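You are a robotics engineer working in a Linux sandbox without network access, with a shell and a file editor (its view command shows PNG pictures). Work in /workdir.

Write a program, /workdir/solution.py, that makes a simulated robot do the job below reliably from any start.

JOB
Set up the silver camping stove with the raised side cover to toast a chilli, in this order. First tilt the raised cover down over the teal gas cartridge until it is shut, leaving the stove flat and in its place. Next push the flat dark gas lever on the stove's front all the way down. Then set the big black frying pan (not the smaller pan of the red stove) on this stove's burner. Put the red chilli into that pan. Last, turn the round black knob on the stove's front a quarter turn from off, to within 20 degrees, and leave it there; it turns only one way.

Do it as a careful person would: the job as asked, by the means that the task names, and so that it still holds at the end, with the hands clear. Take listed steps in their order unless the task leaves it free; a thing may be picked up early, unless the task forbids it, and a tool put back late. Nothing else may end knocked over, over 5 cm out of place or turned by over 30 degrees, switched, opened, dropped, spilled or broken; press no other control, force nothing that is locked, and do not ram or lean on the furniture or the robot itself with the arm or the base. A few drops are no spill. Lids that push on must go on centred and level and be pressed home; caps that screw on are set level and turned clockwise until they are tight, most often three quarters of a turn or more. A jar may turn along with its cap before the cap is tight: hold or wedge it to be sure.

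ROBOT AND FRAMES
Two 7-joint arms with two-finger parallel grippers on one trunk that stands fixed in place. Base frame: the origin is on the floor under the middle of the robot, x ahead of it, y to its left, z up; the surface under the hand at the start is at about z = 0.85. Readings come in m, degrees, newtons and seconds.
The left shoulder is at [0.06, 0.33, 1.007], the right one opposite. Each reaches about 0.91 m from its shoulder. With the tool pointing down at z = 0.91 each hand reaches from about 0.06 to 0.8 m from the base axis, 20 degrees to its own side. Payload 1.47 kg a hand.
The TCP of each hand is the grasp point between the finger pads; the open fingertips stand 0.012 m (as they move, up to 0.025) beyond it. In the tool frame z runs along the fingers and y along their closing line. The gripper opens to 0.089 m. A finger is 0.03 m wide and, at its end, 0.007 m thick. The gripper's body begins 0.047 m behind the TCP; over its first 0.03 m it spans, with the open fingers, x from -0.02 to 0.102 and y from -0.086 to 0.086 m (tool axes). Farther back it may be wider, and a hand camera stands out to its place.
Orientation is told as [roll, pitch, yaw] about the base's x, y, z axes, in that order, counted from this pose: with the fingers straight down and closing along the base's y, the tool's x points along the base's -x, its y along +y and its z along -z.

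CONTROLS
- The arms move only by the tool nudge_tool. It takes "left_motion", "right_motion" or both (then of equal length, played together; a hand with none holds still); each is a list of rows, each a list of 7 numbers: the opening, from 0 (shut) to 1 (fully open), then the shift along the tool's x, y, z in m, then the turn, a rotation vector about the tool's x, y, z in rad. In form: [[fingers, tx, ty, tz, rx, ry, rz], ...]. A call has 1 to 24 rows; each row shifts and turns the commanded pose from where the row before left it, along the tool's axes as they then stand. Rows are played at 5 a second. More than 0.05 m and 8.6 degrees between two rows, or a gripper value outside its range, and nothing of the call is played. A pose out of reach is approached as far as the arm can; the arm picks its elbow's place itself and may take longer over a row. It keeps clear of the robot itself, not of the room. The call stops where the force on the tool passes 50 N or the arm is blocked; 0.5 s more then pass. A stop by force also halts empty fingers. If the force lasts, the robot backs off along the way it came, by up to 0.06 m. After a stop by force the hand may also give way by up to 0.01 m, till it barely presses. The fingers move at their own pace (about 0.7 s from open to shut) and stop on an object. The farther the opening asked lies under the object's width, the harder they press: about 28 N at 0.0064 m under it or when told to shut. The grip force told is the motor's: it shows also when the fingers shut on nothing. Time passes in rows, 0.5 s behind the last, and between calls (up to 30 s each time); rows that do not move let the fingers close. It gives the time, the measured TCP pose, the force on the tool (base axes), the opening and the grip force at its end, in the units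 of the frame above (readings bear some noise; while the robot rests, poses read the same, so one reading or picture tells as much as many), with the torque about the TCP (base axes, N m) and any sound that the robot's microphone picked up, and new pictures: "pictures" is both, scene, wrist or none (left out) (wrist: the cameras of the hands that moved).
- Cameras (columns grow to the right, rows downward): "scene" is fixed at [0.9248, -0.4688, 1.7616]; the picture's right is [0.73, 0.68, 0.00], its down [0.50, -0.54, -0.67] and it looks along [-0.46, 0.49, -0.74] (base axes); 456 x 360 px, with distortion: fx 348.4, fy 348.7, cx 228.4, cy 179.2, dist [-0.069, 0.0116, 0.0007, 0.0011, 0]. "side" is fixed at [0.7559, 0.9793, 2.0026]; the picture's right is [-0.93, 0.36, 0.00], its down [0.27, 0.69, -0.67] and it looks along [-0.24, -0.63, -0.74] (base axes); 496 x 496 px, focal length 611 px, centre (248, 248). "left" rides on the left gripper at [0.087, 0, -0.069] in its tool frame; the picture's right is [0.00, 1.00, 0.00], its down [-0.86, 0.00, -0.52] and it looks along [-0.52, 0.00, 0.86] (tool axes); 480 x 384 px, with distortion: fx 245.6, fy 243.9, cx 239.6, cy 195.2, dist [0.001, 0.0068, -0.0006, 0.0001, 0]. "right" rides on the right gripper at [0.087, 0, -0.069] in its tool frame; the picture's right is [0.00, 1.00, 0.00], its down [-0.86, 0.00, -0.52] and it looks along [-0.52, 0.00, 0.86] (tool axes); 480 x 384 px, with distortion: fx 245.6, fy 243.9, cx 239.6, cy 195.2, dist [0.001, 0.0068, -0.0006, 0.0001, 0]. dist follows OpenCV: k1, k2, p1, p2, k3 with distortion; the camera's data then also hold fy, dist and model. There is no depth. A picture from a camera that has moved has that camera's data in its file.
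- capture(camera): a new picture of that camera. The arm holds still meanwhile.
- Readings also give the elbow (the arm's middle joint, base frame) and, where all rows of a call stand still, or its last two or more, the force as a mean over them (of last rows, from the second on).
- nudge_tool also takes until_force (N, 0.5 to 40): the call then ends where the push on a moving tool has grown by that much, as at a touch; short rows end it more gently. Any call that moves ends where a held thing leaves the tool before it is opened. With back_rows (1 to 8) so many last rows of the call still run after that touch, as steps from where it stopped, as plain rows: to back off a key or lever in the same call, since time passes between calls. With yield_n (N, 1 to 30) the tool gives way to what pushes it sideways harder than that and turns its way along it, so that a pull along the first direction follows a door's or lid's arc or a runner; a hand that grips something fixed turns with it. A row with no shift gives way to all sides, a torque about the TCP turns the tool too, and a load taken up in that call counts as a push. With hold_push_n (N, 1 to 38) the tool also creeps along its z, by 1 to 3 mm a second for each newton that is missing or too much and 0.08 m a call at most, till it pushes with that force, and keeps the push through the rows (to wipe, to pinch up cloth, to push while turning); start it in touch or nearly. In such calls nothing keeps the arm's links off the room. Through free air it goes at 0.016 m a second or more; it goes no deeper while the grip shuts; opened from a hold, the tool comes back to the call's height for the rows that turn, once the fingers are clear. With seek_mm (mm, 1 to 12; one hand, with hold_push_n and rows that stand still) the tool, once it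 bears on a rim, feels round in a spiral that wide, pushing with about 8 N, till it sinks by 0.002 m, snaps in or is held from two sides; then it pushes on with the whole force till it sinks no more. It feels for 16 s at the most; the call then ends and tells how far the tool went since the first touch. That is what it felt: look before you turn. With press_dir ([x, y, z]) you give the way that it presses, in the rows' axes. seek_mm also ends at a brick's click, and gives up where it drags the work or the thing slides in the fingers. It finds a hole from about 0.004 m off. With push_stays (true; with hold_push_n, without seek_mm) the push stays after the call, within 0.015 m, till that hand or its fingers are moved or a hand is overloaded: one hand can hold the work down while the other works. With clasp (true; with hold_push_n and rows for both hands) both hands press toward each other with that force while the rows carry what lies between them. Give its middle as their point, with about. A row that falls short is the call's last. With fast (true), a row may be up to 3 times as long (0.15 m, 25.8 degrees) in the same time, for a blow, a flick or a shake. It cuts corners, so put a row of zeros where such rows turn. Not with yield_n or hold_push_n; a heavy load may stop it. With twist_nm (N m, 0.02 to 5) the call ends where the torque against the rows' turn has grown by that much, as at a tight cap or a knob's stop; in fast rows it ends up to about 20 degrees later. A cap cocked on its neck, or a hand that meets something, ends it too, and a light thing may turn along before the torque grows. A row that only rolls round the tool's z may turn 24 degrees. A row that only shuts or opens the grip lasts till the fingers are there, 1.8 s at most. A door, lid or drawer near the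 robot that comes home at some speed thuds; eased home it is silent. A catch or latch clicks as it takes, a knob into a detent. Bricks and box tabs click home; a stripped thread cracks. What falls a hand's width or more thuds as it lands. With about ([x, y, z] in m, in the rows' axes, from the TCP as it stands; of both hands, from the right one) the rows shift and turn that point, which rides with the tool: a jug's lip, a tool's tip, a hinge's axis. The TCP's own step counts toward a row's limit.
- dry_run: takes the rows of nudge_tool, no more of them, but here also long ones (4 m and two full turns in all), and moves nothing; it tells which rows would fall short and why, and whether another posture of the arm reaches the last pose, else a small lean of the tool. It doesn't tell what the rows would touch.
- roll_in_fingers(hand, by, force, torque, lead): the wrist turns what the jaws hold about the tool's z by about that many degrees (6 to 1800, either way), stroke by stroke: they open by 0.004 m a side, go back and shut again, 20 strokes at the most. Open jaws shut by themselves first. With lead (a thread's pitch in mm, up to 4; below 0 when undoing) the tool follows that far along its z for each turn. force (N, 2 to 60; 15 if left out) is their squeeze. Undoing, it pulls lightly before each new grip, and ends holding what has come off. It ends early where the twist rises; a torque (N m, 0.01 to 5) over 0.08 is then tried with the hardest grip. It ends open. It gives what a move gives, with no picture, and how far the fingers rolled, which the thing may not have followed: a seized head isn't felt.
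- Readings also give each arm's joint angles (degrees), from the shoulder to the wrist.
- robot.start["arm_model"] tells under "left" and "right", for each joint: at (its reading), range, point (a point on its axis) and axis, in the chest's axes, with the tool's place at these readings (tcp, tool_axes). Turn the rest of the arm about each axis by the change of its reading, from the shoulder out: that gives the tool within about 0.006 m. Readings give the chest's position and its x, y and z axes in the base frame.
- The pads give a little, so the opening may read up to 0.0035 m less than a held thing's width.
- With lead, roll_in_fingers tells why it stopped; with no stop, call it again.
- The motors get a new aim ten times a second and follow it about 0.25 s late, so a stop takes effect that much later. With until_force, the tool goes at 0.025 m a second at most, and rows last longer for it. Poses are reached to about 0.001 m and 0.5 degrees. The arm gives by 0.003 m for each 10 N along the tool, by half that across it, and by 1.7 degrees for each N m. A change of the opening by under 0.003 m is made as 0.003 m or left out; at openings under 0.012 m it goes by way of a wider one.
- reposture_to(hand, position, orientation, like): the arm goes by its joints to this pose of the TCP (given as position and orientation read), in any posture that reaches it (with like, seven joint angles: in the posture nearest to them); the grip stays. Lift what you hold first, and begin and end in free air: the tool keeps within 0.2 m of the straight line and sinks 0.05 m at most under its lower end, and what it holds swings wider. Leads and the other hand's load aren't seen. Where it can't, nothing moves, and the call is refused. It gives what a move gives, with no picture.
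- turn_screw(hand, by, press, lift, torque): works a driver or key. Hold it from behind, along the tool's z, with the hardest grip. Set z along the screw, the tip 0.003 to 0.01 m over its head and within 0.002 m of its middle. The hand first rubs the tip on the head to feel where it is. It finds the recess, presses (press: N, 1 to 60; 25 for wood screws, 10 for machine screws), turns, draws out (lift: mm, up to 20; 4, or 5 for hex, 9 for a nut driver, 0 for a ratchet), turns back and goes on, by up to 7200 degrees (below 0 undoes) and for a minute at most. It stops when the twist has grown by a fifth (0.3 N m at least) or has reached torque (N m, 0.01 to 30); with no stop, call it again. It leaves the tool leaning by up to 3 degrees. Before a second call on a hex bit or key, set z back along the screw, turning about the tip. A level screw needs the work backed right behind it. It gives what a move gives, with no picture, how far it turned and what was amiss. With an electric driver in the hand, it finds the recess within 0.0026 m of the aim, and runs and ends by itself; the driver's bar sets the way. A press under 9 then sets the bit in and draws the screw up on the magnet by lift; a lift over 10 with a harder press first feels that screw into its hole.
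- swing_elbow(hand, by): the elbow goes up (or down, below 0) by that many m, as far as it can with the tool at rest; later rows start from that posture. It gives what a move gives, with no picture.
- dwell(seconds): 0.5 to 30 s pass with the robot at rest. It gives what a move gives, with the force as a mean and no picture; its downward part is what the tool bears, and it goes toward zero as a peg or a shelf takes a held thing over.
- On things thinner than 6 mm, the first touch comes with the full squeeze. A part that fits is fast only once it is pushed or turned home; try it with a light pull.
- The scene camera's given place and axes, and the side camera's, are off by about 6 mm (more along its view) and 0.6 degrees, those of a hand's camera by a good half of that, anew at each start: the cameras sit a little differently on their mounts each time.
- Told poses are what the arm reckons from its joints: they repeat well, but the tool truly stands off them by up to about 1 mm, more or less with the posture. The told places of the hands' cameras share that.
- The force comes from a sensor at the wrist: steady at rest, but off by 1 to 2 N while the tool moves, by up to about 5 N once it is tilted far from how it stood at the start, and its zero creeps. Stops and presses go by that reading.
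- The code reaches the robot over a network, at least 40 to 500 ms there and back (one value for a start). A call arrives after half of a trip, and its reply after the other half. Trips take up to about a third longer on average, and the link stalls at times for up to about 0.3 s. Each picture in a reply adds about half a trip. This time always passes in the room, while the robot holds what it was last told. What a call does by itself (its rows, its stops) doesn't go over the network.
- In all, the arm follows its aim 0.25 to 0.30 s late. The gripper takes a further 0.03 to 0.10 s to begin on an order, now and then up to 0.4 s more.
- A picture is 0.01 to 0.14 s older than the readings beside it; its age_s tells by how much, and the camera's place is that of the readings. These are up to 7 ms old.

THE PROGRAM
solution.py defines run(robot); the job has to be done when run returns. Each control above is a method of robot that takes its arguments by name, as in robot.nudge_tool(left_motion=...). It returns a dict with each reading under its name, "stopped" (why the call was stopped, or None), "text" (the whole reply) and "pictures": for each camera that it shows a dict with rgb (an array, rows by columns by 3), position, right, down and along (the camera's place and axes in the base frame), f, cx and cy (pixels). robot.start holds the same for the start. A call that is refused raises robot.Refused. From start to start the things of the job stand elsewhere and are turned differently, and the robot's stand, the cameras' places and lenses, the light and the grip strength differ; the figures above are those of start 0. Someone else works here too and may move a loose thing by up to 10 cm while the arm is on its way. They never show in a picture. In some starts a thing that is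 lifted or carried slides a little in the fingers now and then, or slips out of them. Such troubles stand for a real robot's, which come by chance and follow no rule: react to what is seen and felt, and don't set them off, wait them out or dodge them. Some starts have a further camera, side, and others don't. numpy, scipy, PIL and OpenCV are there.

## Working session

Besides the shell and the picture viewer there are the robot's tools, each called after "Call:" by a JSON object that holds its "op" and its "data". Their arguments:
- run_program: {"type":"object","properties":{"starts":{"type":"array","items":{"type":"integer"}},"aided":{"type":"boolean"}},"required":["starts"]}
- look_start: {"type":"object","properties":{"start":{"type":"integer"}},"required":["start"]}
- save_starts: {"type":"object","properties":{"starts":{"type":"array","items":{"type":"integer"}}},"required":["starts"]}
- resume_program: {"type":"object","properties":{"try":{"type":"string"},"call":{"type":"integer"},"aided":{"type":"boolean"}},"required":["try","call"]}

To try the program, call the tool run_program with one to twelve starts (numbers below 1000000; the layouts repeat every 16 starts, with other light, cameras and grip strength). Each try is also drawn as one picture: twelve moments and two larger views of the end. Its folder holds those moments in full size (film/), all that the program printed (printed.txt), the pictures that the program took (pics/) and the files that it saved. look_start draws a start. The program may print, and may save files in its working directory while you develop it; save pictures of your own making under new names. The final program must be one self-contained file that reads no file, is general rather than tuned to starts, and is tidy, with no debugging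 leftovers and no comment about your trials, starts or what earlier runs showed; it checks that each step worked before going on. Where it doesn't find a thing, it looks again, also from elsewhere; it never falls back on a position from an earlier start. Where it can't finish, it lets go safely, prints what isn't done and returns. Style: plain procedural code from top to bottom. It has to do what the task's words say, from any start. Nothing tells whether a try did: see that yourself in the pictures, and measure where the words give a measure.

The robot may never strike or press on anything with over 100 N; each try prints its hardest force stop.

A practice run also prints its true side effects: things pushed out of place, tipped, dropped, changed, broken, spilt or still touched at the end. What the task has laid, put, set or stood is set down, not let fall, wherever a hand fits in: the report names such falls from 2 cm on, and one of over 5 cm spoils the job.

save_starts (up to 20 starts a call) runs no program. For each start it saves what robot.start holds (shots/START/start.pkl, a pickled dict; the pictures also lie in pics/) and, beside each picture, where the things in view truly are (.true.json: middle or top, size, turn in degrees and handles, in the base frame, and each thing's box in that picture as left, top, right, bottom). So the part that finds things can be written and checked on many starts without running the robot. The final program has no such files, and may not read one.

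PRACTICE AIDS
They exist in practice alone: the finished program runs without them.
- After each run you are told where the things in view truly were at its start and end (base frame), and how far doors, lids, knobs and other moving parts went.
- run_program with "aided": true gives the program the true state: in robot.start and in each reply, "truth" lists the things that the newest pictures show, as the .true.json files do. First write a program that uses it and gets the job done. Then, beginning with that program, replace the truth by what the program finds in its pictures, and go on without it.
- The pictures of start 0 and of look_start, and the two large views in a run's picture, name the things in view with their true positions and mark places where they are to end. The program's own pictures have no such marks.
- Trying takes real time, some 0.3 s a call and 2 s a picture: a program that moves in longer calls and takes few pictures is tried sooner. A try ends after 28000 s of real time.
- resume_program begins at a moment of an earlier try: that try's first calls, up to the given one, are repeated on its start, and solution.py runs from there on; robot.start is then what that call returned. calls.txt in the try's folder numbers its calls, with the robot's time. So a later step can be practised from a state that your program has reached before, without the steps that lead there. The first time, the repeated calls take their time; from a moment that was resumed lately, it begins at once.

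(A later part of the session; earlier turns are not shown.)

Call:
{"op": "run_program", "data": {"starts": [80,81,82,83,87,91]}}

```text
start 80: the program ran to its end; ended at 229 s after 134 calls; force stops 0; side effects: none; picture: runs/025_start80/film.png
truly, at the start (base frame, m): silver stove cartridge cover middle [0.475, -0.303, 0.96], turned to 70.1 degrees (shut 0.0, open 110.0); silver stove gas lever middle [0.363, -0.151, 0.898], slid to 0.0 (shut 0.0, open 0.022); frying pan middle [0.535, 0.2, 0.884], turned 180.0 degrees; silver stove ring top [0.529, -0.102, 0.931], turned 166.0 degrees; chilli middle [0.737, 0.4, 0.86], turned -13.0 degrees; silver stove knob middle [0.349, -0.216, 0.885], turned to 0.0 degrees (shut 0.0, open 140.0); silver stove middle [0.52, -0.136, 0.894], turned 166.0 degrees; silver stove gas valve middle [0.391, -0.227, 0.895], slid to 0.0 (shut 0.0, open 0.011); gas cartridge middle [0.491, -0.252, 0.902], turned -24.0 degrees; silver stove cartridge clamp middle [0.592, -0.278, 0.908], slid to 0.0 (shut 0.0, open 0.012)
truly, at the end (base frame, m): silver stove cartridge cover middle [0.487, -0.253, 0.934], turned to -0.0 degrees (shut 0.0, open 110.0); silver stove gas lever middle [0.363, -0.151, 0.876], slid to 0.022 (shut 0.0, open 0.022); frying pan middle [0.445, -0.086, 0.965], turned 170.0 degrees; silver stove ring top [0.529, -0.102, 0.931], turned 166.0 degrees; chilli middle [0.522, -0.1, 0.942], turned -54.0 degrees; silver stove knob middle [0.349, -0.216, 0.885], turned to 91.0 degrees (shut 0.0, open 140.0); silver stove middle [0.52, -0.136, 0.894], turned 166.0 degrees; gas cartridge middle [0.491, -0.252, 0.902], turned 24.0 degrees; silver stove cartridge clamp middle [0.581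, -0.275, 0.908], slid to 0.0122 (shut 0.0, open 0.012); wooden spoon middle [0.48, 0.45, 0.858], turned -85.0 degrees
truly, parts that move: silver stove cartridge cover turns from 0 (shut) to 110 (open) degrees: 70.1 at the start, -0 to 70.1 on the way, -0 at the end; silver stove gas lever slides from 0 (shut) to 22 (open) mm: 0 at the start, 0 to 22 on the way, 22 at the end; silver stove knob turns from 0 (shut) to 140 (open) degrees: 0 at the start, 0 to 91 on the way, 91 at the end; silver stove gas valve slides from 0 (shut) to 11 (open) mm: 0 at the start, 0 to 11 on the way, 11 at the end; silver stove cartridge clamp slides from 0 (shut) to 12 (open) mm: 0 at the start, 0 to 12.2 on the way, 12.2 at the end; silver stove valve pin slides from 0 (shut) to 4 (open) mm: 3.6 at the start, 3.6 to 3.6 on the way, 3.6 at the end
All five steps are done.

start 81: the program ran to its end; ended at 176 s after 136 calls; force stops 0; side effects: none; picture: runs/025_start81/film.png
truly, at the start (base frame, m): silver stove cartridge cover middle [0.562, -0.266, 0.96], turned to 70.0 degrees (shut 0.0, open 110.0); silver stove gas lever middle [0.417, -0.146, 0.898], slid to 0.0 (shut 0.0, open 0.022); frying pan middle [0.485, 0.25, 0.884], turned 180.0 degrees; silver stove ring top [0.565, -0.058, 0.931], turned 180.0 degrees; chilli middle [0.759, 0.435, 0.86], turned -148.0 degrees; silver stove knob middle [0.42, -0.213, 0.885], turned to 0.0 degrees (shut 0.0, open 140.0); silver stove middle [0.565, -0.093, 0.894], turned 180.0 degrees; silver stove gas valve middle [0.463, -0.213, 0.895], slid to 0.0 (shut 0.0, open 0.011); gas cartridge middle [0.565, -0.213, 0.902], turned 7.0 degrees; silver stove cartridge clamp middle [0.67, -0.213, 0.908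], slid to 0.0 (shut 0.0, open 0.012)
truly, at the end (base frame, m): silver stove cartridge cover middle [0.562, -0.215, 0.934], turned to -0.0 degrees (shut 0.0, open 110.0); silver stove gas lever middle [0.417, -0.146, 0.876], slid to 0.022 (shut 0.0, open 0.022); frying pan middle [0.479, -0.063, 0.965], turned -177.0 degrees; silver stove ring top [0.565, -0.058, 0.931], turned 180.0 degrees; chilli middle [0.564, -0.055, 0.942], turned 170.0 degrees; silver stove knob middle [0.42, -0.213, 0.885], turned to 84.7 degrees (shut 0.0, open 140.0); silver stove middle [0.565, -0.093, 0.894], turned 180.0 degrees; silver stove gas valve middle [0.474, -0.213, 0.895], slid to 0.011 (shut 0.0, open 0.011); gas cartridge middle [0.566, -0.213, 0.902], turned 47.0 degrees; wooden spoon middle [0.43, 0.5, 0.858], turned -85.0 degrees; silver stove cartridge clamp middle [0.658, -0.213, 0.908], slid to 0.0122 (shut 0.0, open 0.012); lemongrass stalk middle [0.569, -0.479, 0.858], turned 167.0 degrees
truly, parts that move: silver stove cartridge cover turns from 0 (shut) to 110 (open) degrees: 70 at the start, -0 to 70 on the way, -0 at the end; silver stove gas lever slides from 0 (shut) to 22 (open) mm: 0 at the start, 0 to 22 on the way, 22 at the end; silver stove knob turns from 0 (shut) to 140 (open) degrees: 0 at the start, 0 to 84.7 on the way, 84.7 at the end; silver stove gas valve slides from 0 (shut) to 11 (open) mm: 0 at the start, 0 to 11 on the way, 11 at the end; silver stove cartridge clamp slides from 0 (shut) to 12 (open) mm: 0 at the start, 0 to 12.2 on the way, 12.2 at the end
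All five steps are done.

start 82: the program ran to its end; ended at 206 s after 144 calls; force stops 0; side effects: none; picture: runs/025_start82/film.png
truly, at the start (base frame, m): silver stove cartridge cover middle [0.477, -0.219, 0.96], turned to 70.1 degrees (shut 0.0, open 110.0); silver stove gas lever middle [0.323, -0.109, 0.898], slid to 0.0 (shut 0.0, open 0.022); frying pan middle [0.485, 0.3, 0.884], turned 180.0 degrees; silver stove ring top [0.464, -0.011, 0.931], turned -176.0 degrees; chilli middle [0.783, 0.348, 0.86], turned -16.0 degrees; silver stove knob middle [0.331, -0.176, 0.885], turned to 0.0 degrees (shut 0.0, open 140.0); silver stove middle [0.467, -0.046, 0.894], turned -176.0 degrees; silver stove gas valve middle [0.374, -0.173, 0.895], slid to 0.0 (shut 0.0, open 0.011); gas cartridge middle [0.476, -0.166, 0.902], turned -5.0 degrees; silver stove cartridge clamp middle [0.581, -0.158, 0.908], slid to 0.0 (shut 0.0, open 0.012)
truly, at the end (base frame, m): silver stove cartridge cover middle [0.473, -0.167, 0.934], turned to -0.0 degrees (shut 0.0, open 110.0); silver stove gas lever middle [0.323, -0.109, 0.876], slid to 0.022 (shut 0.0, open 0.022); frying pan middle [0.379, -0.019, 0.965], turned -173.0 degrees; silver stove ring top [0.464, -0.011, 0.931], turned -176.0 degrees; chilli middle [0.466, -0.004, 0.942], turned -55.0 degrees; silver stove knob middle [0.331, -0.176, 0.885], turned to 90.1 degrees (shut 0.0, open 140.0); silver stove middle [0.467, -0.046, 0.894], turned -176.0 degrees; lemongrass stalk middle [0.57, -0.429, 0.858], turned 167.0 degrees; lemongrass stalk middle [0.579, -0.464, 0.857], turned 172.0 degrees; wooden spoon middle [0.43, 0.55, 0.858], turned -85.0 degrees
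truly, parts that move: silver stove cartridge cover turns from 0 (shut) to 110 (open) degrees: 70.1 at the start, -0 to 70.1 on the way, -0 at the end; silver stove gas lever slides from 0 (shut) to 22 (open) mm: 0 at the start, 0 to 22 on the way, 22 at the end; silver stove knob turns from 0 (shut) to 140 (open) degrees: 0 at the start, 0 to 90.1 on the way, 90.1 at the end; silver stove gas valve slides from 0 (shut) to 11 (open) mm: 0 at the start, 0 to 11 on the way, 11 at the end; silver stove cartridge clamp slides from 0 (shut) to 12 (open) mm: 0 at the start, 0 to 12.2 on the way, 12.2 at the end
All five steps are done.

start 83: the program ran to its end; ended at 206 s after 131 calls; force stops 0; side effects: none; picture: runs/025_start83/film.png
truly, at the start (base frame, m): silver stove cartridge cover middle [0.512, -0.316, 0.96], turned to 70.0 degrees (shut 0.0, open 110.0); silver stove gas lever middle [0.367, -0.196, 0.898], slid to 0.0 (shut 0.0, open 0.022); frying pan middle [0.435, 0.2, 0.884], turned 180.0 degrees; silver stove ring top [0.515, -0.108, 0.931], turned 180.0 degrees; chilli middle [0.587, 0.462, 0.86], turned -140.0 degrees; silver stove knob middle [0.37, -0.263, 0.885], turned to 0.0 degrees (shut 0.0, open 140.0); silver stove middle [0.515, -0.143, 0.894], turned 180.0 degrees; silver stove gas valve middle [0.413, -0.263, 0.895], slid to 0.0 (shut 0.0, open 0.011); gas cartridge middle [0.515, -0.263, 0.902], turned 7.0 degrees; silver stove cartridge clamp middle [0.62, -0.263, 0.908], slid to 0.0 (shut 0.0, open 0.012); lemongrass stalk middle [0.519, -0.529, 0.858], turned 167.0 degrees; lemongrass stalk middle [0.529, -0.564, 0.857], turned 172.0 degrees
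truly, at the end (base frame, m): silver stove cartridge cover middle [0.512, -0.265, 0.934], turned to -0.0 degrees (shut 0.0, open 110.0); silver stove gas lever middle [0.367, -0.196, 0.876], slid to 0.022 (shut 0.0, open 0.022); frying pan middle [0.427, -0.111, 0.965], turned -176.0 degrees; silver stove ring top [0.515, -0.108, 0.931], turned 180.0 degrees; chilli middle [0.514, -0.102, 0.942], turned 170.0 degrees; silver stove knob middle [0.37, -0.263, 0.885], turned to 89.6 degrees (shut 0.0, open 140.0); silver stove middle [0.515, -0.143, 0.894], turned 180.0 degrees; silver stove gas valve middle [0.424, -0.263, 0.895], slid to 0.011 (shut 0.0, open 0.011); gas cartridge middle [0.516, -0.263, 0.902], turned 52.0 degrees; silver stove cartridge clamp middle [0.608, -0.263, 0.908], slid to 0.0122 (shut 0.0, open 0.012); wooden spoon middle [0.38, 0.45, 0.858], turned -85.0 degrees; tongs middle [0.484, 0.493, 0.865], turned -95.0 degrees; lemongrass stalk middle [0.519, -0.529, 0.858], turned 167.0 degrees
truly, parts that move: silver stove cartridge cover turns from 0 (shut) to 110 (open) degrees: 70 at the start, -0 to 70 on the way, -0 at the end; silver stove gas lever slides from 0 (shut) to 22 (open) mm: 0 at the start, 0 to 22 on the way, 22 at the end; silver stove knob turns from 0 (shut) to 140 (open) degrees: 0 at the start, 0 to 89.6 on the way, 89.6 at the end; silver stove gas valve slides from 0 (shut) to 11 (open) mm: 0 at the start, 0 to 11 on the way, 11 at the end; silver stove cartridge clamp slides from 0 (shut) to 12 (open) mm: 0 at the start, 0 to 12.2 on the way, 12.2 at the end
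All five steps are done.

start 87: the program ran to its end; ended at 184 s after 127 calls; force stops 0; side effects: none; picture: runs/025_start87/film.png
truly, at the start (base frame, m): silver stove cartridge cover middle [0.492, -0.266, 0.96], turned to 70.1 degrees (shut 0.0, open 110.0); silver stove gas lever middle [0.351, -0.14, 0.898], slid to 0.0 (shut 0.0, open 0.022); frying pan middle [0.435, 0.25, 0.884], turned 180.0 degrees; silver stove ring top [0.503, -0.058, 0.931], turned 178.0 degrees; chilli middle [0.733, 0.462, 0.86], turned -83.0 degrees; silver stove knob middle [0.351, -0.207, 0.885], turned to 0.0 degrees (shut 0.0, open 140.0); silver stove middle [0.501, -0.093, 0.894], turned 178.0 degrees; silver stove gas valve middle [0.395, -0.209, 0.895], slid to 0.0 (shut 0.0, open 0.011); gas cartridge middle [0.497, -0.213, 0.902], turned -12.0 degrees; silver stove cartridge clamp middle [0.602, -0.217, 0.908], slid to 0.0 (shut 0.0, open 0.012)
truly, at the end (base frame, m): silver stove cartridge cover middle [0.494, -0.214, 0.934], turned to -0.0 degrees (shut 0.0, open 110.0); silver stove gas lever middle [0.351, -0.14, 0.876], slid to 0.022 (shut 0.0, open 0.022); frying pan middle [0.416, -0.061, 0.965], turned -178.0 degrees; silver stove ring top [0.503, -0.058, 0.931], turned 178.0 degrees; chilli middle [0.504, -0.061, 0.942], turned -137.0 degrees; silver stove knob middle [0.351, -0.207, 0.885], turned to 90.0 degrees (shut 0.0, open 140.0); silver stove middle [0.501, -0.093, 0.894], turned 178.0 degrees; silver stove gas valve middle [0.406, -0.209, 0.895], slid to 0.011 (shut 0.0, open 0.011); gas cartridge middle [0.497, -0.213, 0.902], turned 27.0 degrees; silver stove cartridge clamp middle [0.59, -0.217, 0.908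], slid to 0.0122 (shut 0.0, open 0.012); lemongrass stalk middle [0.519, -0.479, 0.858], turned 167.0 degrees; wooden spoon middle [0.38, 0.5, 0.858], turned -85.0 degrees; lemongrass stalk middle [0.529, -0.514, 0.857], turned 172.0 degrees
truly, parts that move: silver stove cartridge cover turns from 0 (shut) to 110 (open) degrees: 70.1 at the start, -0 to 70.1 on the way, -0 at the end; silver stove gas lever slides from 0 (shut) to 22 (open) mm: 0 at the start, 0 to 22 on the way, 22 at the end; silver stove knob turns from 0 (shut) to 140 (open) degrees: 0 at the start, 0 to 90 on the way, 90 at the end; silver stove gas valve slides from 0 (shut) to 11 (open) mm: 0 at the start, 0 to 11 on the way, 11 at the end; silver stove cartridge clamp slides from 0 (shut) to 12 (open) mm: 0 at the start, 0 to 12.2 on the way, 12.2 at the end
All five steps are done.

start 91: the program ran to its end; ended at 304 s after 195 calls; force stops 0; side effects: none; picture: runs/025_start91/film.png
truly, at the start (base frame, m): silver stove cartridge cover middle [0.56, -0.272, 0.96], turned to 70.1 degrees (shut 0.0, open 110.0); silver stove gas lever middle [0.417, -0.15, 0.898], slid to 0.0 (shut 0.0, open 0.022); frying pan middle [0.585, 0.25, 0.884], turned 180.0 degrees; silver stove ring top [0.566, -0.064, 0.931], turned 179.0 degrees; chilli middle [0.779, 0.516, 0.86], turned 179.0 degrees; silver stove knob middle [0.418, -0.217, 0.885], turned to 0.0 degrees (shut 0.0, open 140.0); silver stove middle [0.566, -0.099, 0.894], turned 179.0 degrees; chopping block middle [0.688, -0.705, 0.87], turned 180.0 degrees
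truly, at the end (base frame, m): silver stove cartridge cover middle [0.561, -0.221, 0.934], turned to -0.0 degrees (shut 0.0, open 110.0); silver stove gas lever middle [0.417, -0.15, 0.876], slid to 0.022 (shut 0.0, open 0.022); frying pan middle [0.48, -0.065, 0.965], turned -178.0 degrees; silver stove ring top [0.566, -0.064, 0.931], turned 179.0 degrees; chilli middle [0.569, -0.061, 0.943], turned 152.0 degrees; silver stove knob middle [0.418, -0.217, 0.885], turned to 90.1 degrees (shut 0.0, open 140.0); silver stove middle [0.566, -0.099, 0.894], turned 179.0 degrees; gas cartridge middle [0.565, -0.219, 0.902], turned 35.0 degrees; wooden spoon middle [0.53, 0.5, 0.858], turned -85.0 degrees
truly, parts that move: silver stove cartridge cover turns from 0 (shut) to 110 (open) degrees: 70.1 at the start, -0 to 70.1 on the way, -0 at the end; silver stove gas lever slides from 0 (shut) to 22 (open) mm: 0 at the start, 0 to 22 on the way, 22 at the end; silver stove knob turns from 0 (shut) to 140 (open) degrees: 0 at the start, 0 to 90.1 on the way, 90.1 at the end; silver stove gas valve slides from 0 (shut) to 11 (open) mm: 0 at the start, 0 to 11 on the way, 11 at the end; silver stove cartridge clamp slides from 0 (shut) to 12 (open) mm: 0 at the start, 0 to 12.2 on the way, 12.2 at the end
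All five steps are done.
```

```bash
cd /workdir && ls && ls runs | tail -20 && python3 tools/scan.py 'runs/025_*' | head -60; wc -l dev/head.py dev/see.py dev/steps.py dev/tail.py
```

```text
dev
pics
runs
shots
solution.py
start0
tools
view
023_start54
023_start56
023_start57
023_start59
023_start60
023_start62
023_start63
023_start67
023_start71
024_start1
024_start12
024_start2
024_start7
024_start71
025_start80
025_start81
025_start82
025_start83
025_start87
025_start91
025_start80 mount ['0.76', '0.77'] chilli searches 1 pan 2 knob ['0.0', '94.0'] grip (5.5, 6.0)
     pan down at [0.4394, -0.0251, 0.9734]
     = find_chilli None
     g/grip_gently/set_fingers 156.4 [0.7594, 0.3941, 0.8774] gap 0.0135 1.4 STOP stopped in row 3 (left hand): the held thing left the tool; the comman 
025_start81 mount ['0.76', '0.78'] chilli searches 1 pan 2 knob ['2.0', '84.0'] grip (4.7, 5.8)
     = find_chilli None
     g/grip_gently/set_fingers 123.0 grip 24.3 gap 0.0123
     g/grip_gently/set_fingers 123.7 [0.7419, 0.4229, 0.877] gap 0.0127 0.0 STOP stopped in row 2 (left hand): the held thing left the tool; the comman 
025_start82 mount ['0.71', '0.82'] chilli searches 1 pan 2 knob ['0.0', '90.0'] grip (3.7, 4.8)
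     = find_chilli None
025_start83 mount ['0.82', '0.79'] chilli searches 1 pan 2 knob ['0.0', '92.0'] grip (4.8, 5.7)
     = find_chilli None
025_start87 mount ['0.78', '0.73'] chilli searches 1 pan 2 knob ['2.0', '92.0'] grip (4.6, 5.6)
     pan down at [0.3991, -0.0002, 0.9733]
     = find_chilli None
025_start91 mount ['0.77', '0.84'] chilli searches 2 pan 4 knob ['1.0', '90.0'] grip (0.0, 5.1)
     move_pan/carry/move 84.3 [0.5714, 0.307, 0.9496] gap 0.0 22.3 STOP stopped in row 6 (left hand): the held thing left the tool; the comman 
     pan down at [0.5714, 0.307, 0.9496]
     = find_chilli None
     g/grip_gently/set_fingers 179.7 [0.7582, 0.5162, 0.8798] gap 0.0173 0.0 STOP stopped in row 3 (left hand): the held thing left the tool; the comman 
     g/grip_gently/set_fingers 186.6 [0.7583, 0.5162, 0.8798] gap 0.0127 1.2 STOP stopped in row 3 (left hand): the held thing left the tool; the comman 
     move_chilli/carry/move 194.3 [0.6803, 0.2506, 0.9894] gap 0.0092 0.0 STOP stopped in row 12 (left hand): the held thing left the tool; the comma 
     chilli down at [0.6803, 0.2506, 0.9894] [2.4, -8.9, -20.5]
     = find_chilli None
  179 dev/head.py
  257 dev/see.py
  411 dev/steps.py
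   36 dev/tail.py
  883 total
```

```bash
cd /workdir && cat dev/head.py dev/see.py
```

```text
"""Sets up the silver camping stove: cover, gas lever, frying pan, chilli, knob.

The right hand works the stove, the left hand carries the pan and the chilli, and everything
is found with the hand cameras. The pose of the stove or the chilli is [x, y, lift, yaw]: its
place in the base frame, how far above the counter it lies, and its turn in degrees. The pose
of a tool or of the pan is a pair (position, axes).
"""
import itertools

import cv2
import numpy as np
from scipy.spatial.transform import Rotation

X, Y, Z = np.eye(3)
COUNTER = 0.85

# The robot.
DOWN = np.diag([-1.0, 1.0, -1.0])               # tool axes with the fingers straight down
TIP = 0.0245                                    # shut fingertips beyond the TCP
FULL_GAP = 0.0888
CAMERA = np.array([0.087, 0.0, -0.069])
SHOULDER = {'left': np.array([0.06, 0.33, 0.0]), 'right': np.array([0.06, -0.33, 0.0])}
HOME = {'left': ([0.42, 0.27, 1.22], 15, [10, 0, 0, 85, 0, 100, -155]),
        'right': ([0.36, -0.33, 1.2], -25, [30, 0, -30, 85, 0, 95, -155])}

# Camera places (x, y, z, yaw) from which the hands look over the counter.
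STOVE_VIEWS = [(0.32, -0.15, 1.3, 0), (0.3, -0.33, 1.28, -20), (0.28, -0.02, 1.28, 10), (0.18, -0.2, 1.3, 0)]
PAN_VIEWS = [(0.38, 0.24, 1.3, 5), (0.34, 0.0, 1.3, 0), (0.33, 0.42, 1.28, 30), (0.22, 0.25, 1.3, 5)]
CHILLI_VIEWS = [(0.5, 0.38, 1.2, 25), (0.5, 0.22, 1.2, 5), (0.4, 0.0, 1.24, -5), (0.33, 0.3, 1.25, 15),
                (0.42, 0.52, 1.2, 45), (0.58, 0.33, 1.12, 15)]

# The stove, in its own frame: x toward its back, y to its left, z above the floor.
BURNER = np.array([0.0, 0.035, 0.931])
HINGE = np.array([0.0, -0.166, 0.91])
COVER_TOP = 0.9425
LEVER = np.array([-0.158, -0.053, 0.901])
LEVER_TRAVEL = 0.022
KNOB = np.array([-0.16, -0.12, 0.885])
UNTOUCHED, COVER_SHUT, PAN_ON = range(3)        # how the stove looks as the job goes on

# The pan. Its position is the middle of its rim, and its handle runs along its own -x.
PAN_RADIUS = 0.12
PAN_HEIGHT = 0.042
PAN_FLOOR = BURNER + 0.004 * Z                  # once on the burner, in the stove's frame
CARRY_HEIGHT = 1.017

readings = {}
mount_error = {'left': np.zeros(3), 'right': np.zeros(3)}


# ---------------------------------------------------------------- geometry

def rot(axis, degrees):
    return Rotation.from_rotvec(np.radians(degrees) * np.asarray(axis, float)).as_matrix()


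def heading(vector):
    return np.degrees(np.arctan2(vector[1], vector[0]))


def turned(yaw, points):
    """Points turned about z; a column of yaws gives one set of points for each."""
    cos, sin = np.cos(np.radians(yaw)), np.sin(np.radians(yaw))
    x, y, z = np.moveaxis(np.asarray(points, float), -1, 0)
    return np.stack(np.broadcast_arrays(cos * x - sin * y, sin * x + cos * y, z), -1)


def on(thing, points):
    """Points of a thing's own frame in the base frame."""
    return thing[:3] + turned(thing[3], points)


def apart(first, second):
    return np.linalg.norm(first[:2] - second[:2])


def hand_axes(yaw, lean=0, toward=0):
    """Tool axes with the fingers down, leaning so that they point toward a heading."""
    return rot(turned(toward, Y), -lean) @ rot(Z, yaw) @ DOWN


def tips_at(point, axes):
    """The tool pose that has the shut fingertips at a point."""
    return point - TIP * axes[:, 2], axes


def drawn_back(pose, distance):
    return pose[0] - distance * pose[1][:, 2], pose[1]


def raised(pose, height):
    return pose[0] + height * Z, pose[1]


# ---------------------------------------------------------------- moving

def tool_pose(hand):
    turn = Rotation.from_euler('xyz', readings[hand + '_orientation'], degrees=True)
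    return np.array(readings[hand + '_position']), turn.as_matrix() @ DOWN


def rows_through(hand, poses, opening, step, turn):
    position, axes = tool_pose(hand)
    rows = []
    for goal, goal_axes in poses:
        spin = Rotation.from_matrix(axes.T @ goal_axes).as_rotvec()
        count = int(max(np.linalg.norm(goal - position) / step, np.degrees(np.linalg.norm(spin)) / turn)) + 1
        for _ in range(count):
            shift = axes.T @ (goal - position) / count
            rows.append([float(value) for value in (opening, *shift, *(spin / count))])
            axes = axes @ Rotation.from_rotvec(spin / count).as_matrix()
        position = goal
    return rows


def play(robot, hand, rows, **options):
    """Plays the rows; tells whether they ran to their end."""
    for first in range(0, len(rows), 24):
        readings.update(robot.nudge_tool(**{hand + '_motion': rows[first:first + 24]}, **options))
        if readings['stopped']:
            return False
    return True


def move(robot, hand, poses, opening, step=0.04, **options):
    """Moves the TCP through (position, axes) poses; tells whether it got to the last."""
    finished = play(robot, hand, rows_through(hand, poses, opening, step, 8), **options)
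    return finished and np.linalg.norm(tool_pose(hand)[0] - poses[-1][0]) < 0.012


def set_fingers(robot, hand, *openings):
    play(robot, hand, [[float(opening), 0, 0, 0, 0, 0, 0] for opening in openings])


def draw_back(robot, hand, distance, opening):
    return move(robot, hand, [drawn_back(tool_pose(hand), distance)], opening, 0.015)


def in_reach(robot, hand, poses):
    rows = rows_through(hand, poses, 1, 1.0, 90)
    return 'fall short' not in robot.dry_run(**{hand + '_motion': rows})['text']


def go_home(robot, hand):
    """Takes the empty hand up, then to its own side with the wrist unwound, and opens it."""
    position, yaw, posture = HOME[hand]
    tcp, axes = tool_pose(hand)
    if tcp[2] < 1.12:
        above = [min(0.55, apart(tcp, SHOULDER[hand])), 0, 1.13]
        opening = np.clip(readings[hand + '_finger_gap'] / FULL_GAP, 0, 1)
        move(robot, hand, [(SHOULDER[hand] + turned(heading(tcp - SHOULDER[hand]), above), axes)], opening)
    try:
        readings.update(robot.reposture_to(hand=hand, position=position, orientation=[0, 0, yaw], like=posture))
    except robot.Refused:
        print('The %s arm keeps its posture.' % hand)
    move(robot, hand, [(np.array(position), hand_axes(yaw))], 1)


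def look(robot, hand):
    """A new picture from a hand's camera, with the camera's place corrected."""
    view = dict(robot.capture(camera=hand)['pictures'][hand])
    view['position'] = view['position'] + tool_pose(hand)[1] @ mount_error[hand]
    return view


def look_from(robot, hand, camera, yaw, pitch=0):
    """Brings the open hand's camera to a place and looks.

    Pitch turns the view toward the robot; the hand leans outward instead where it must, to reach.
    """
    for lean in range(0, 31, 6):
        axes = hand_axes(yaw, lean - pitch, yaw)
        goal = [(camera - axes @ CAMERA, axes)]
        if in_reach(robot, hand, goal):
            break
    move(robot, hand, goal, 1)
    return look(robot, hand)


# ---------------------------------------------------------------- seeing

def project(view, points):
    local = (points - view['position']) @ np.array([view['right'], view['down'], view['along']]).T
    depth = np.maximum(local[..., 2], 1e-3)
    x, y = np.clip(local[..., 0] / depth, -2, 2), np.clip(local[..., 1] / depth, -2, 2)
    k1, k2, p1, p2, k3 = view.get('dist', np.zeros(5))
    r2 = x * x + y * y
    radial = 1 + r2 * (k1 + r2 * (k2 + r2 * k3))
    u = x * radial + 2 * p1 * x * y + p2 * (r2 + 2 * x * x)
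    v = y * radial + 2 * p2 * x * y + p1 * (r2 + 2 * y * y)
    return np.stack([view['f'] * u + view['cx'], view.get('fy', view['f']) * v + view['cy']], -1)


def sample(image, pixels):
    """The image's values at these pixels; NaN outside it."""
    return cv2.remap(image.astype(np.float32), pixels.astype(np.float32), None, cv2.INTER_LINEAR,
                     borderValue=(np.nan,) * 4)


def plan(view, middle, half, cell):
    """The picture laid onto a level square around a point: the places of its cells and their colours."""
    ticks = np.arange(-half, half, cell)
    x, y = np.meshgrid(ticks, ticks, indexing='ij')
    places = middle + np.stack([x, y, 0 * x], -1)
    return places, np.nan_to_num(sample(view['rgb'], project(view, places)))


def edge(start, end, bright, count):
    """Points along a straight edge, each with the way toward the edge's brighter side."""
    return np.hstack([np.linspace(start, end, count), np.tile(bright, (count, 1))])


def circle(middle, radius, angles):
    """Points along the edge of a dark, level disc."""
    outward = turned(np.asarray(angles, float), X)
    return np.hstack([middle + radius * outward, outward])


def edge_strength(view, points, bright, width):
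    """For each row of edge points, how clearly the picture shows that edge, from -1 to 1."""
    pixels = project(view, points)
    across = project(view, points + 1e-3 * bright) - pixels
    across *= width / (np.linalg.norm(across, axis=-1, keepdims=True) + 1e-9)
    gray = cv2.GaussianBlur(view['rgb'].astype(np.float32).mean(2), (0, 0), width / 2)
    light, dark = sample(gray, pixels + across), sample(gray, pixels - across)
    return np.nan_to_num(np.tanh(3 * (light - dark) / (light + dark + 20))).mean(1)


def fit(view, outline, guess, spans, step):
    """The [x, y, z, yaw] within spans of the guess at which an outline matches best, and its edge strength."""
    pose, spans = np.array(guess, float), np.array(spans, float)
    points, bright = outline[:, :3], outline[:, 3:]
    distance = np.linalg.norm(on(pose, points.mean(0)) - view['position'])
    while True:
        steps = step * np.array([1, 1, 1, 400])
        ticks = [size * np.arange(-round(span / size), round(span / size) + 1) for span, size in zip(spans, steps)]
        poses = pose + np.array(list(itertools.product(*ticks)))
        width = max(1.3, 0.9 * step * view['f'] / distance)
        strengths = np.concatenate([
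            edge_strength(view, part[:, None, :3] + turned(part[:, 3:], points), turned(part[:, 3:], bright), width)
            for part in np.array_split(poses, len(poses) // 2000 + 1)])
        pose = poses[strengths.argmax()]
        if step < 0.0004:
            return pose, strengths.max()
        spans, step = 1.5 * steps * (spans > 0), step / 2


def finger_outline():
    """The open fingers' outline in the tool frame, as the hand's camera sees it."""
    edges = []
    for side in (-1, 1):
        inner, outer = side * FULL_GAP / 2, side * 0.052
        edges += [edge([0.016, side * 0.0472, 0.0111], [0.016, side * 0.051, 0.0111], Z, 10),
                  edge([0.016, outer, 0.009], [0.016, outer + side * 0.0005, -0.007], side * Y, 10),
                  edge([0.012, inner, 0.0105], [-0.008, inner, 0.0105], -side * Y, 10),
                  edge([-0.0125, inner, 0.0055], [-0.0125, inner, -0.0095], -side * Y, 10)]
    return np.vstack(edges)


def mount_offset(views, poses):
    """How far a hand's camera sits from its told place, in tool axes, judged by its own fingers.

    The brightest value of several pictures keeps the fingers dark and clears what lies behind them.
    """
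    view = dict(views[0], rgb=np.max([each['rgb'] for each in views], axis=0))
    view['position'] = np.mean([axes.T @ (each['position'] - tcp) for each, (tcp, axes) in zip(views, poses)], 0)
    for name in ('right', 'down', 'along'):
        view[name] = np.mean([axes.T @ each[name] for each, (_, axes) in zip(views, poses)], 0)
    fingers, strength = fit(view, finger_outline(), [0, 0, 0, 0], [0.016, 0.014, 0.018, 0], 0.002)
    return -fingers[:3], strength


def colours(rgb):
    """Red, green and blue, balanced so that the steel counter is grey."""
    rgb = cv2.GaussianBlur(rgb.astype(np.float32), (0, 0), 0.8)
    low, high = rgb.min(2), rgb.max(2)
    steel = rgb[(low > 35) & (high < 235) & (high - low < 0.25 * high)]
    cast = np.median(steel / steel.mean(1, keepdims=True), 0) if len(steel) else np.ones(3)
    return np.moveaxis(rgb / cast, 2, 0)


def blobs(mask, places, least):
    """The places of each connected patch with at least so many cells, largest first."""
    count, labels, stats, _ = cv2.connectedComponentsWithStats(mask.astype(np.uint8))
    order = sorted(range(1, count), key=lambda label: -stats[label, cv2.CC_STAT_AREA])
    return [places[labels == label] for label in order if stats[label, cv2.CC_STAT_AREA] >= least]


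def teal_patches(view, middle, half):
    places, rgb = plan(view, np.array([*middle[:2], 0.925]), half, 0.003)
    red, green, blue = colours(rgb)
    teal = (green > 1.4 * red + 8) & (blue > 1.15 * red + 4) & (green > 0.95 * blue)
    return blobs(teal, places, 120)


def stove_outline(stage):
    """The stove's edges that show at a stage of the job."""
    lever = LEVER[2] - LEVER_TRAVEL * (stage == PAN_ON)
    edges = [edge([-0.16, -0.063, lever], [-0.16, -0.043, lever], -X, 8),
             edge([-0.158, -0.0655, lever], [-0.143, -0.0655, lever], -Y, 7),
             edge([-0.158, -0.0405, lever], [-0.143, -0.0405, lever], Y, 7),
             edge([-0.1605, -0.122, 0.9], [-0.1605, -0.118, 0.9], -X, 3),
             edge([-0.158, -0.124, 0.9], [-0.148, -0.124, 0.9], -Y, 4),
             edge([-0.1355, -0.16, 0.907], [-0.1355, 0.0, 0.907], X, 20)]
    if stage != UNTOUCHED:
        edges += [edge([-0.103, -0.093, 0.951], [-0.073, -0.093, 0.951], -Y, 8),
                  edge([-0.103, -0.0865, 0.9425], [-0.073, -0.0865, 0.9425], Y, 8),
                  edge([-0.069, -0.092, 0.951], [-0.069, -0.089, 0.951], X, 3)]
    if stage != PAN_ON:
        edges += [circle(np.array([0, 0.035, 0.918]), 0.0365, np.linspace(-120, 120, 25))]
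    return np.vstack(edges)


def spot_stove(view, middle):
    """The stove's rough pose from the teal cartridge and the burner cap beside it, or None."""
    cap = circle(np.array([0, 0, 0.918]), 0.0365, np.arange(0, 360, 12))
    for patch in teal_patches(view, middle, 0.45)[:2]:
        cartridge = patch.mean(0)
        burner, strength = fit(view, cap, [*cartridge[:2], 0, 0], [0.19, 0.19, 0, 0], 0.006)
        if strength > 0.45 and 0.11 < apart(burner, cartridge) < 0.2:
            yaw = heading(burner[:3] - cartridge) - 97
            guess = [*(burner[:3] - turned(yaw, BURNER))[:2], 0, yaw]
            return fit(view, stove_outline(UNTOUCHED), guess, [0.016, 0.016, 0, 14], 0.004)[0]
    return None


def fit_stove(view, guess, stage):
    """The stove's pose near a guess, else farther from it; None if it isn't seen."""
    for spans, step in (([0.012, 0.012, 0, 6], 0.003), ([0.12, 0.12, 0, 24], 0.004)):
        stove, strength = fit(view, stove_outline(stage), guess, spans, step)
        if strength > 0.45:
            return stove
    return None


def rim_outline():
    return circle(np.zeros(3), 0.1155, np.arange(0, 360, 6))


def rim_strength(view, middles, axes, width):
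    points, bright = np.hsplit(rim_outline(), 2)
    turn = np.swapaxes(axes, -1, -2)
    return edge_strength(view, middles[:, None] + points @ turn, bright @ turn, width)


def fit_level_rim(view, guess, spans):
    """The middle of the pan's rim within spans of a guess, and its edge strength."""
    pose, strength = fit(view, rim_outline(), [*guess, 0], [*spans, 0], 0.01)
    return pose[:3], strength


def fit_tilted_rim(views, guess):
    """The rim's pose at any height and tilt, from several pictures, and its edge strength."""
    random = np.random.default_rng(0)
    mean, spread = np.array([*guess, 0, 0, 0]), np.diag([0.02, 0.02, 0.03, 0.25, 0.25, 0]) ** 2
    for width in np.geomspace(9, 1.3, 20):
        tries = random.multivariate_normal(mean, spread, 1500)
        tilts = Rotation.from_rotvec(tries[:, 3:]).as_matrix()
        strengths = np.mean([rim_strength(view, tries[:, :3], tilts, width) for view in views], 0)
        best = tries[strengths.argsort()[-60:]]
        mean, spread = best.mean(0), 2 * np.cov(best.T)
    return (mean[:3], Rotation.from_rotvec(mean[3:]).as_matrix()), strengths.max()


def shows_pan_at(view, pan):
    ticks = np.linspace(-0.006, 0.006, 7)
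    middles = pan[0] + np.array(list(itertools.product(ticks, ticks, [0])))
    return rim_strength(view, middles, pan[1], 3).max() > 0.2


def handle_yaw(views, rim):
    """The pan's turn within its rim, from the dark grip on the bright neck of its handle; None if that isn't seen."""
    yaws = np.arange(-120.0, 121.0)
    edges = [edge([-0.147, -0.004, -0.006], [-0.147, 0.004, -0.006], X, 5),
             edge([-0.155, 0.009, -0.006], [-0.235, 0.0105, 0.002], Y, 10),
             edge([-0.155, -0.009, -0.006], [-0.235, -0.0105, 0.002], -Y, 10)]
    edges = [[turned(yaws[:, None], part) @ rim[1].T for part in np.hsplit(each, 2)] for each in edges]
    strengths = np.zeros(len(yaws))
    for view in views:
        neck, left, right = (edge_strength(view, rim[0] + points, bright, 2.5) for points, bright in edges)
        strengths += neck * np.maximum(left + right, 0) / len(views)
    return yaws[strengths.argmax()] if strengths.max() > 0.2 else None


def find_chilli(view, middle, half, known=False):
    """The chilli within half of a point on a surface, or None.

    Its pose is that of the thick part behind the cap, with the yaw toward the stem. The green cap
    at the end of the red body tells it from other red things. Where it is known to lie, the cap
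    needn't show, and the red may be pale from the glare of a lamp.
    """
    cell = 0.0015
    places, rgb = plan(view, np.array([*middle[:2], COUNTER + middle[2] + 0.009]), half + 0.05, cell)
    red, green, blue = colours(rgb)
    excess = red - np.maximum(green, blue)
    pale = known & (excess > 28) & (abs(green - blue) < 0.1 * excess)
    redness = ((excess > red / 3 + 4) | pale).astype(np.float32)
    greenness = np.clip(np.minimum(green - red, green - blue) / (green + 20) - 0.015, 0, 0.1)
    ticks = np.arange(-30, 31) * cell
    patch = np.stack([*np.meshgrid(ticks, ticks, indexing='ij'), np.zeros((61, 61))], -1)
    near = np.abs(places - middle[:3])[..., :2].max(2) < half
    best = (0, None, None)
    for yaw in range(0, 360, 10):
        along, across, _ = np.moveaxis(turned(-yaw, patch), -1, 0)
        body = (along > -0.045) & (along < 0) & (abs(across) < 0.005)
        cap = (along > 0) & (along < 0.025) & (abs(across) < 0.008)
        shape = cv2.filter2D(redness, -1, body / body.sum() - cap / cap.sum())
        capped = cv2.filter2D(greenness, -1, cap / cap.sum())
        score = (shape + np.minimum(40 * capped, 0.2)) * near * (shape > 0.55) * (known | (capped > 0.003))
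        index = np.unravel_index(score.argmax(), score.shape)
        if score[index] > best[0]:
            best = (score[index], places[index], yaw)
    _, neck, yaw = best
    if neck is None:
        return None
    body = turned(-yaw, places[redness > 0] - neck)
    body = body[(body[:, 0] > -0.04) & (body[:, 0] < -0.003) & (abs(body[:, 1]) < 0.014)]
    slope, aside = np.polyfit(body[:, 0] + 0.013, body[:, 1], 1)
    return np.array([*(neck + turned(yaw, [-0.013, aside, 0]))[:2], middle[2], yaw + np.degrees(np.arctan(slope))])


def knob_angle(view, stove):
    """How far the knob's white pointer stands from OFF, in degrees; None if it isn't seen."""
    tries = np.array(list(itertools.product(np.arange(-10, 146, 2), np.arange(-3, 3.1, 0.5), np.arange(-4, 4.1, 0.5))))
    angle, centre = np.radians(tries[:, :1, None]), KNOB + 1e-3 * (tries[:, 1:2, None] * Y + tries[:, 2:, None] * Z)
    outward, across = np.sin(angle) * Y + np.cos(angle) * Z, np.cos(angle) * Y - np.sin(angle) * Z
    pointer = centre + np.linspace(0.005, 0.0135, 7)[:, None] * outward
    gray = view['rgb'].mean(2)
    lines = [sample(gray, project(view, on(stove, pointer + offset * across)))
             for offset in (-0.0007, 0.0007, -0.0022, 0.0022)]
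    hub = sample(gray, project(view, on(stove, centre)))
    line, around = (lines[0] + lines[1]) / 2, (lines[2] + lines[3] + hub) / 3
    strengths = np.nan_to_num((line - around) / (line + around + 40)).mean(1)
    return np.median(tries[strengths > 0.9 * strengths.max(), 0]) if strengths.max() > 0.15 else None
```

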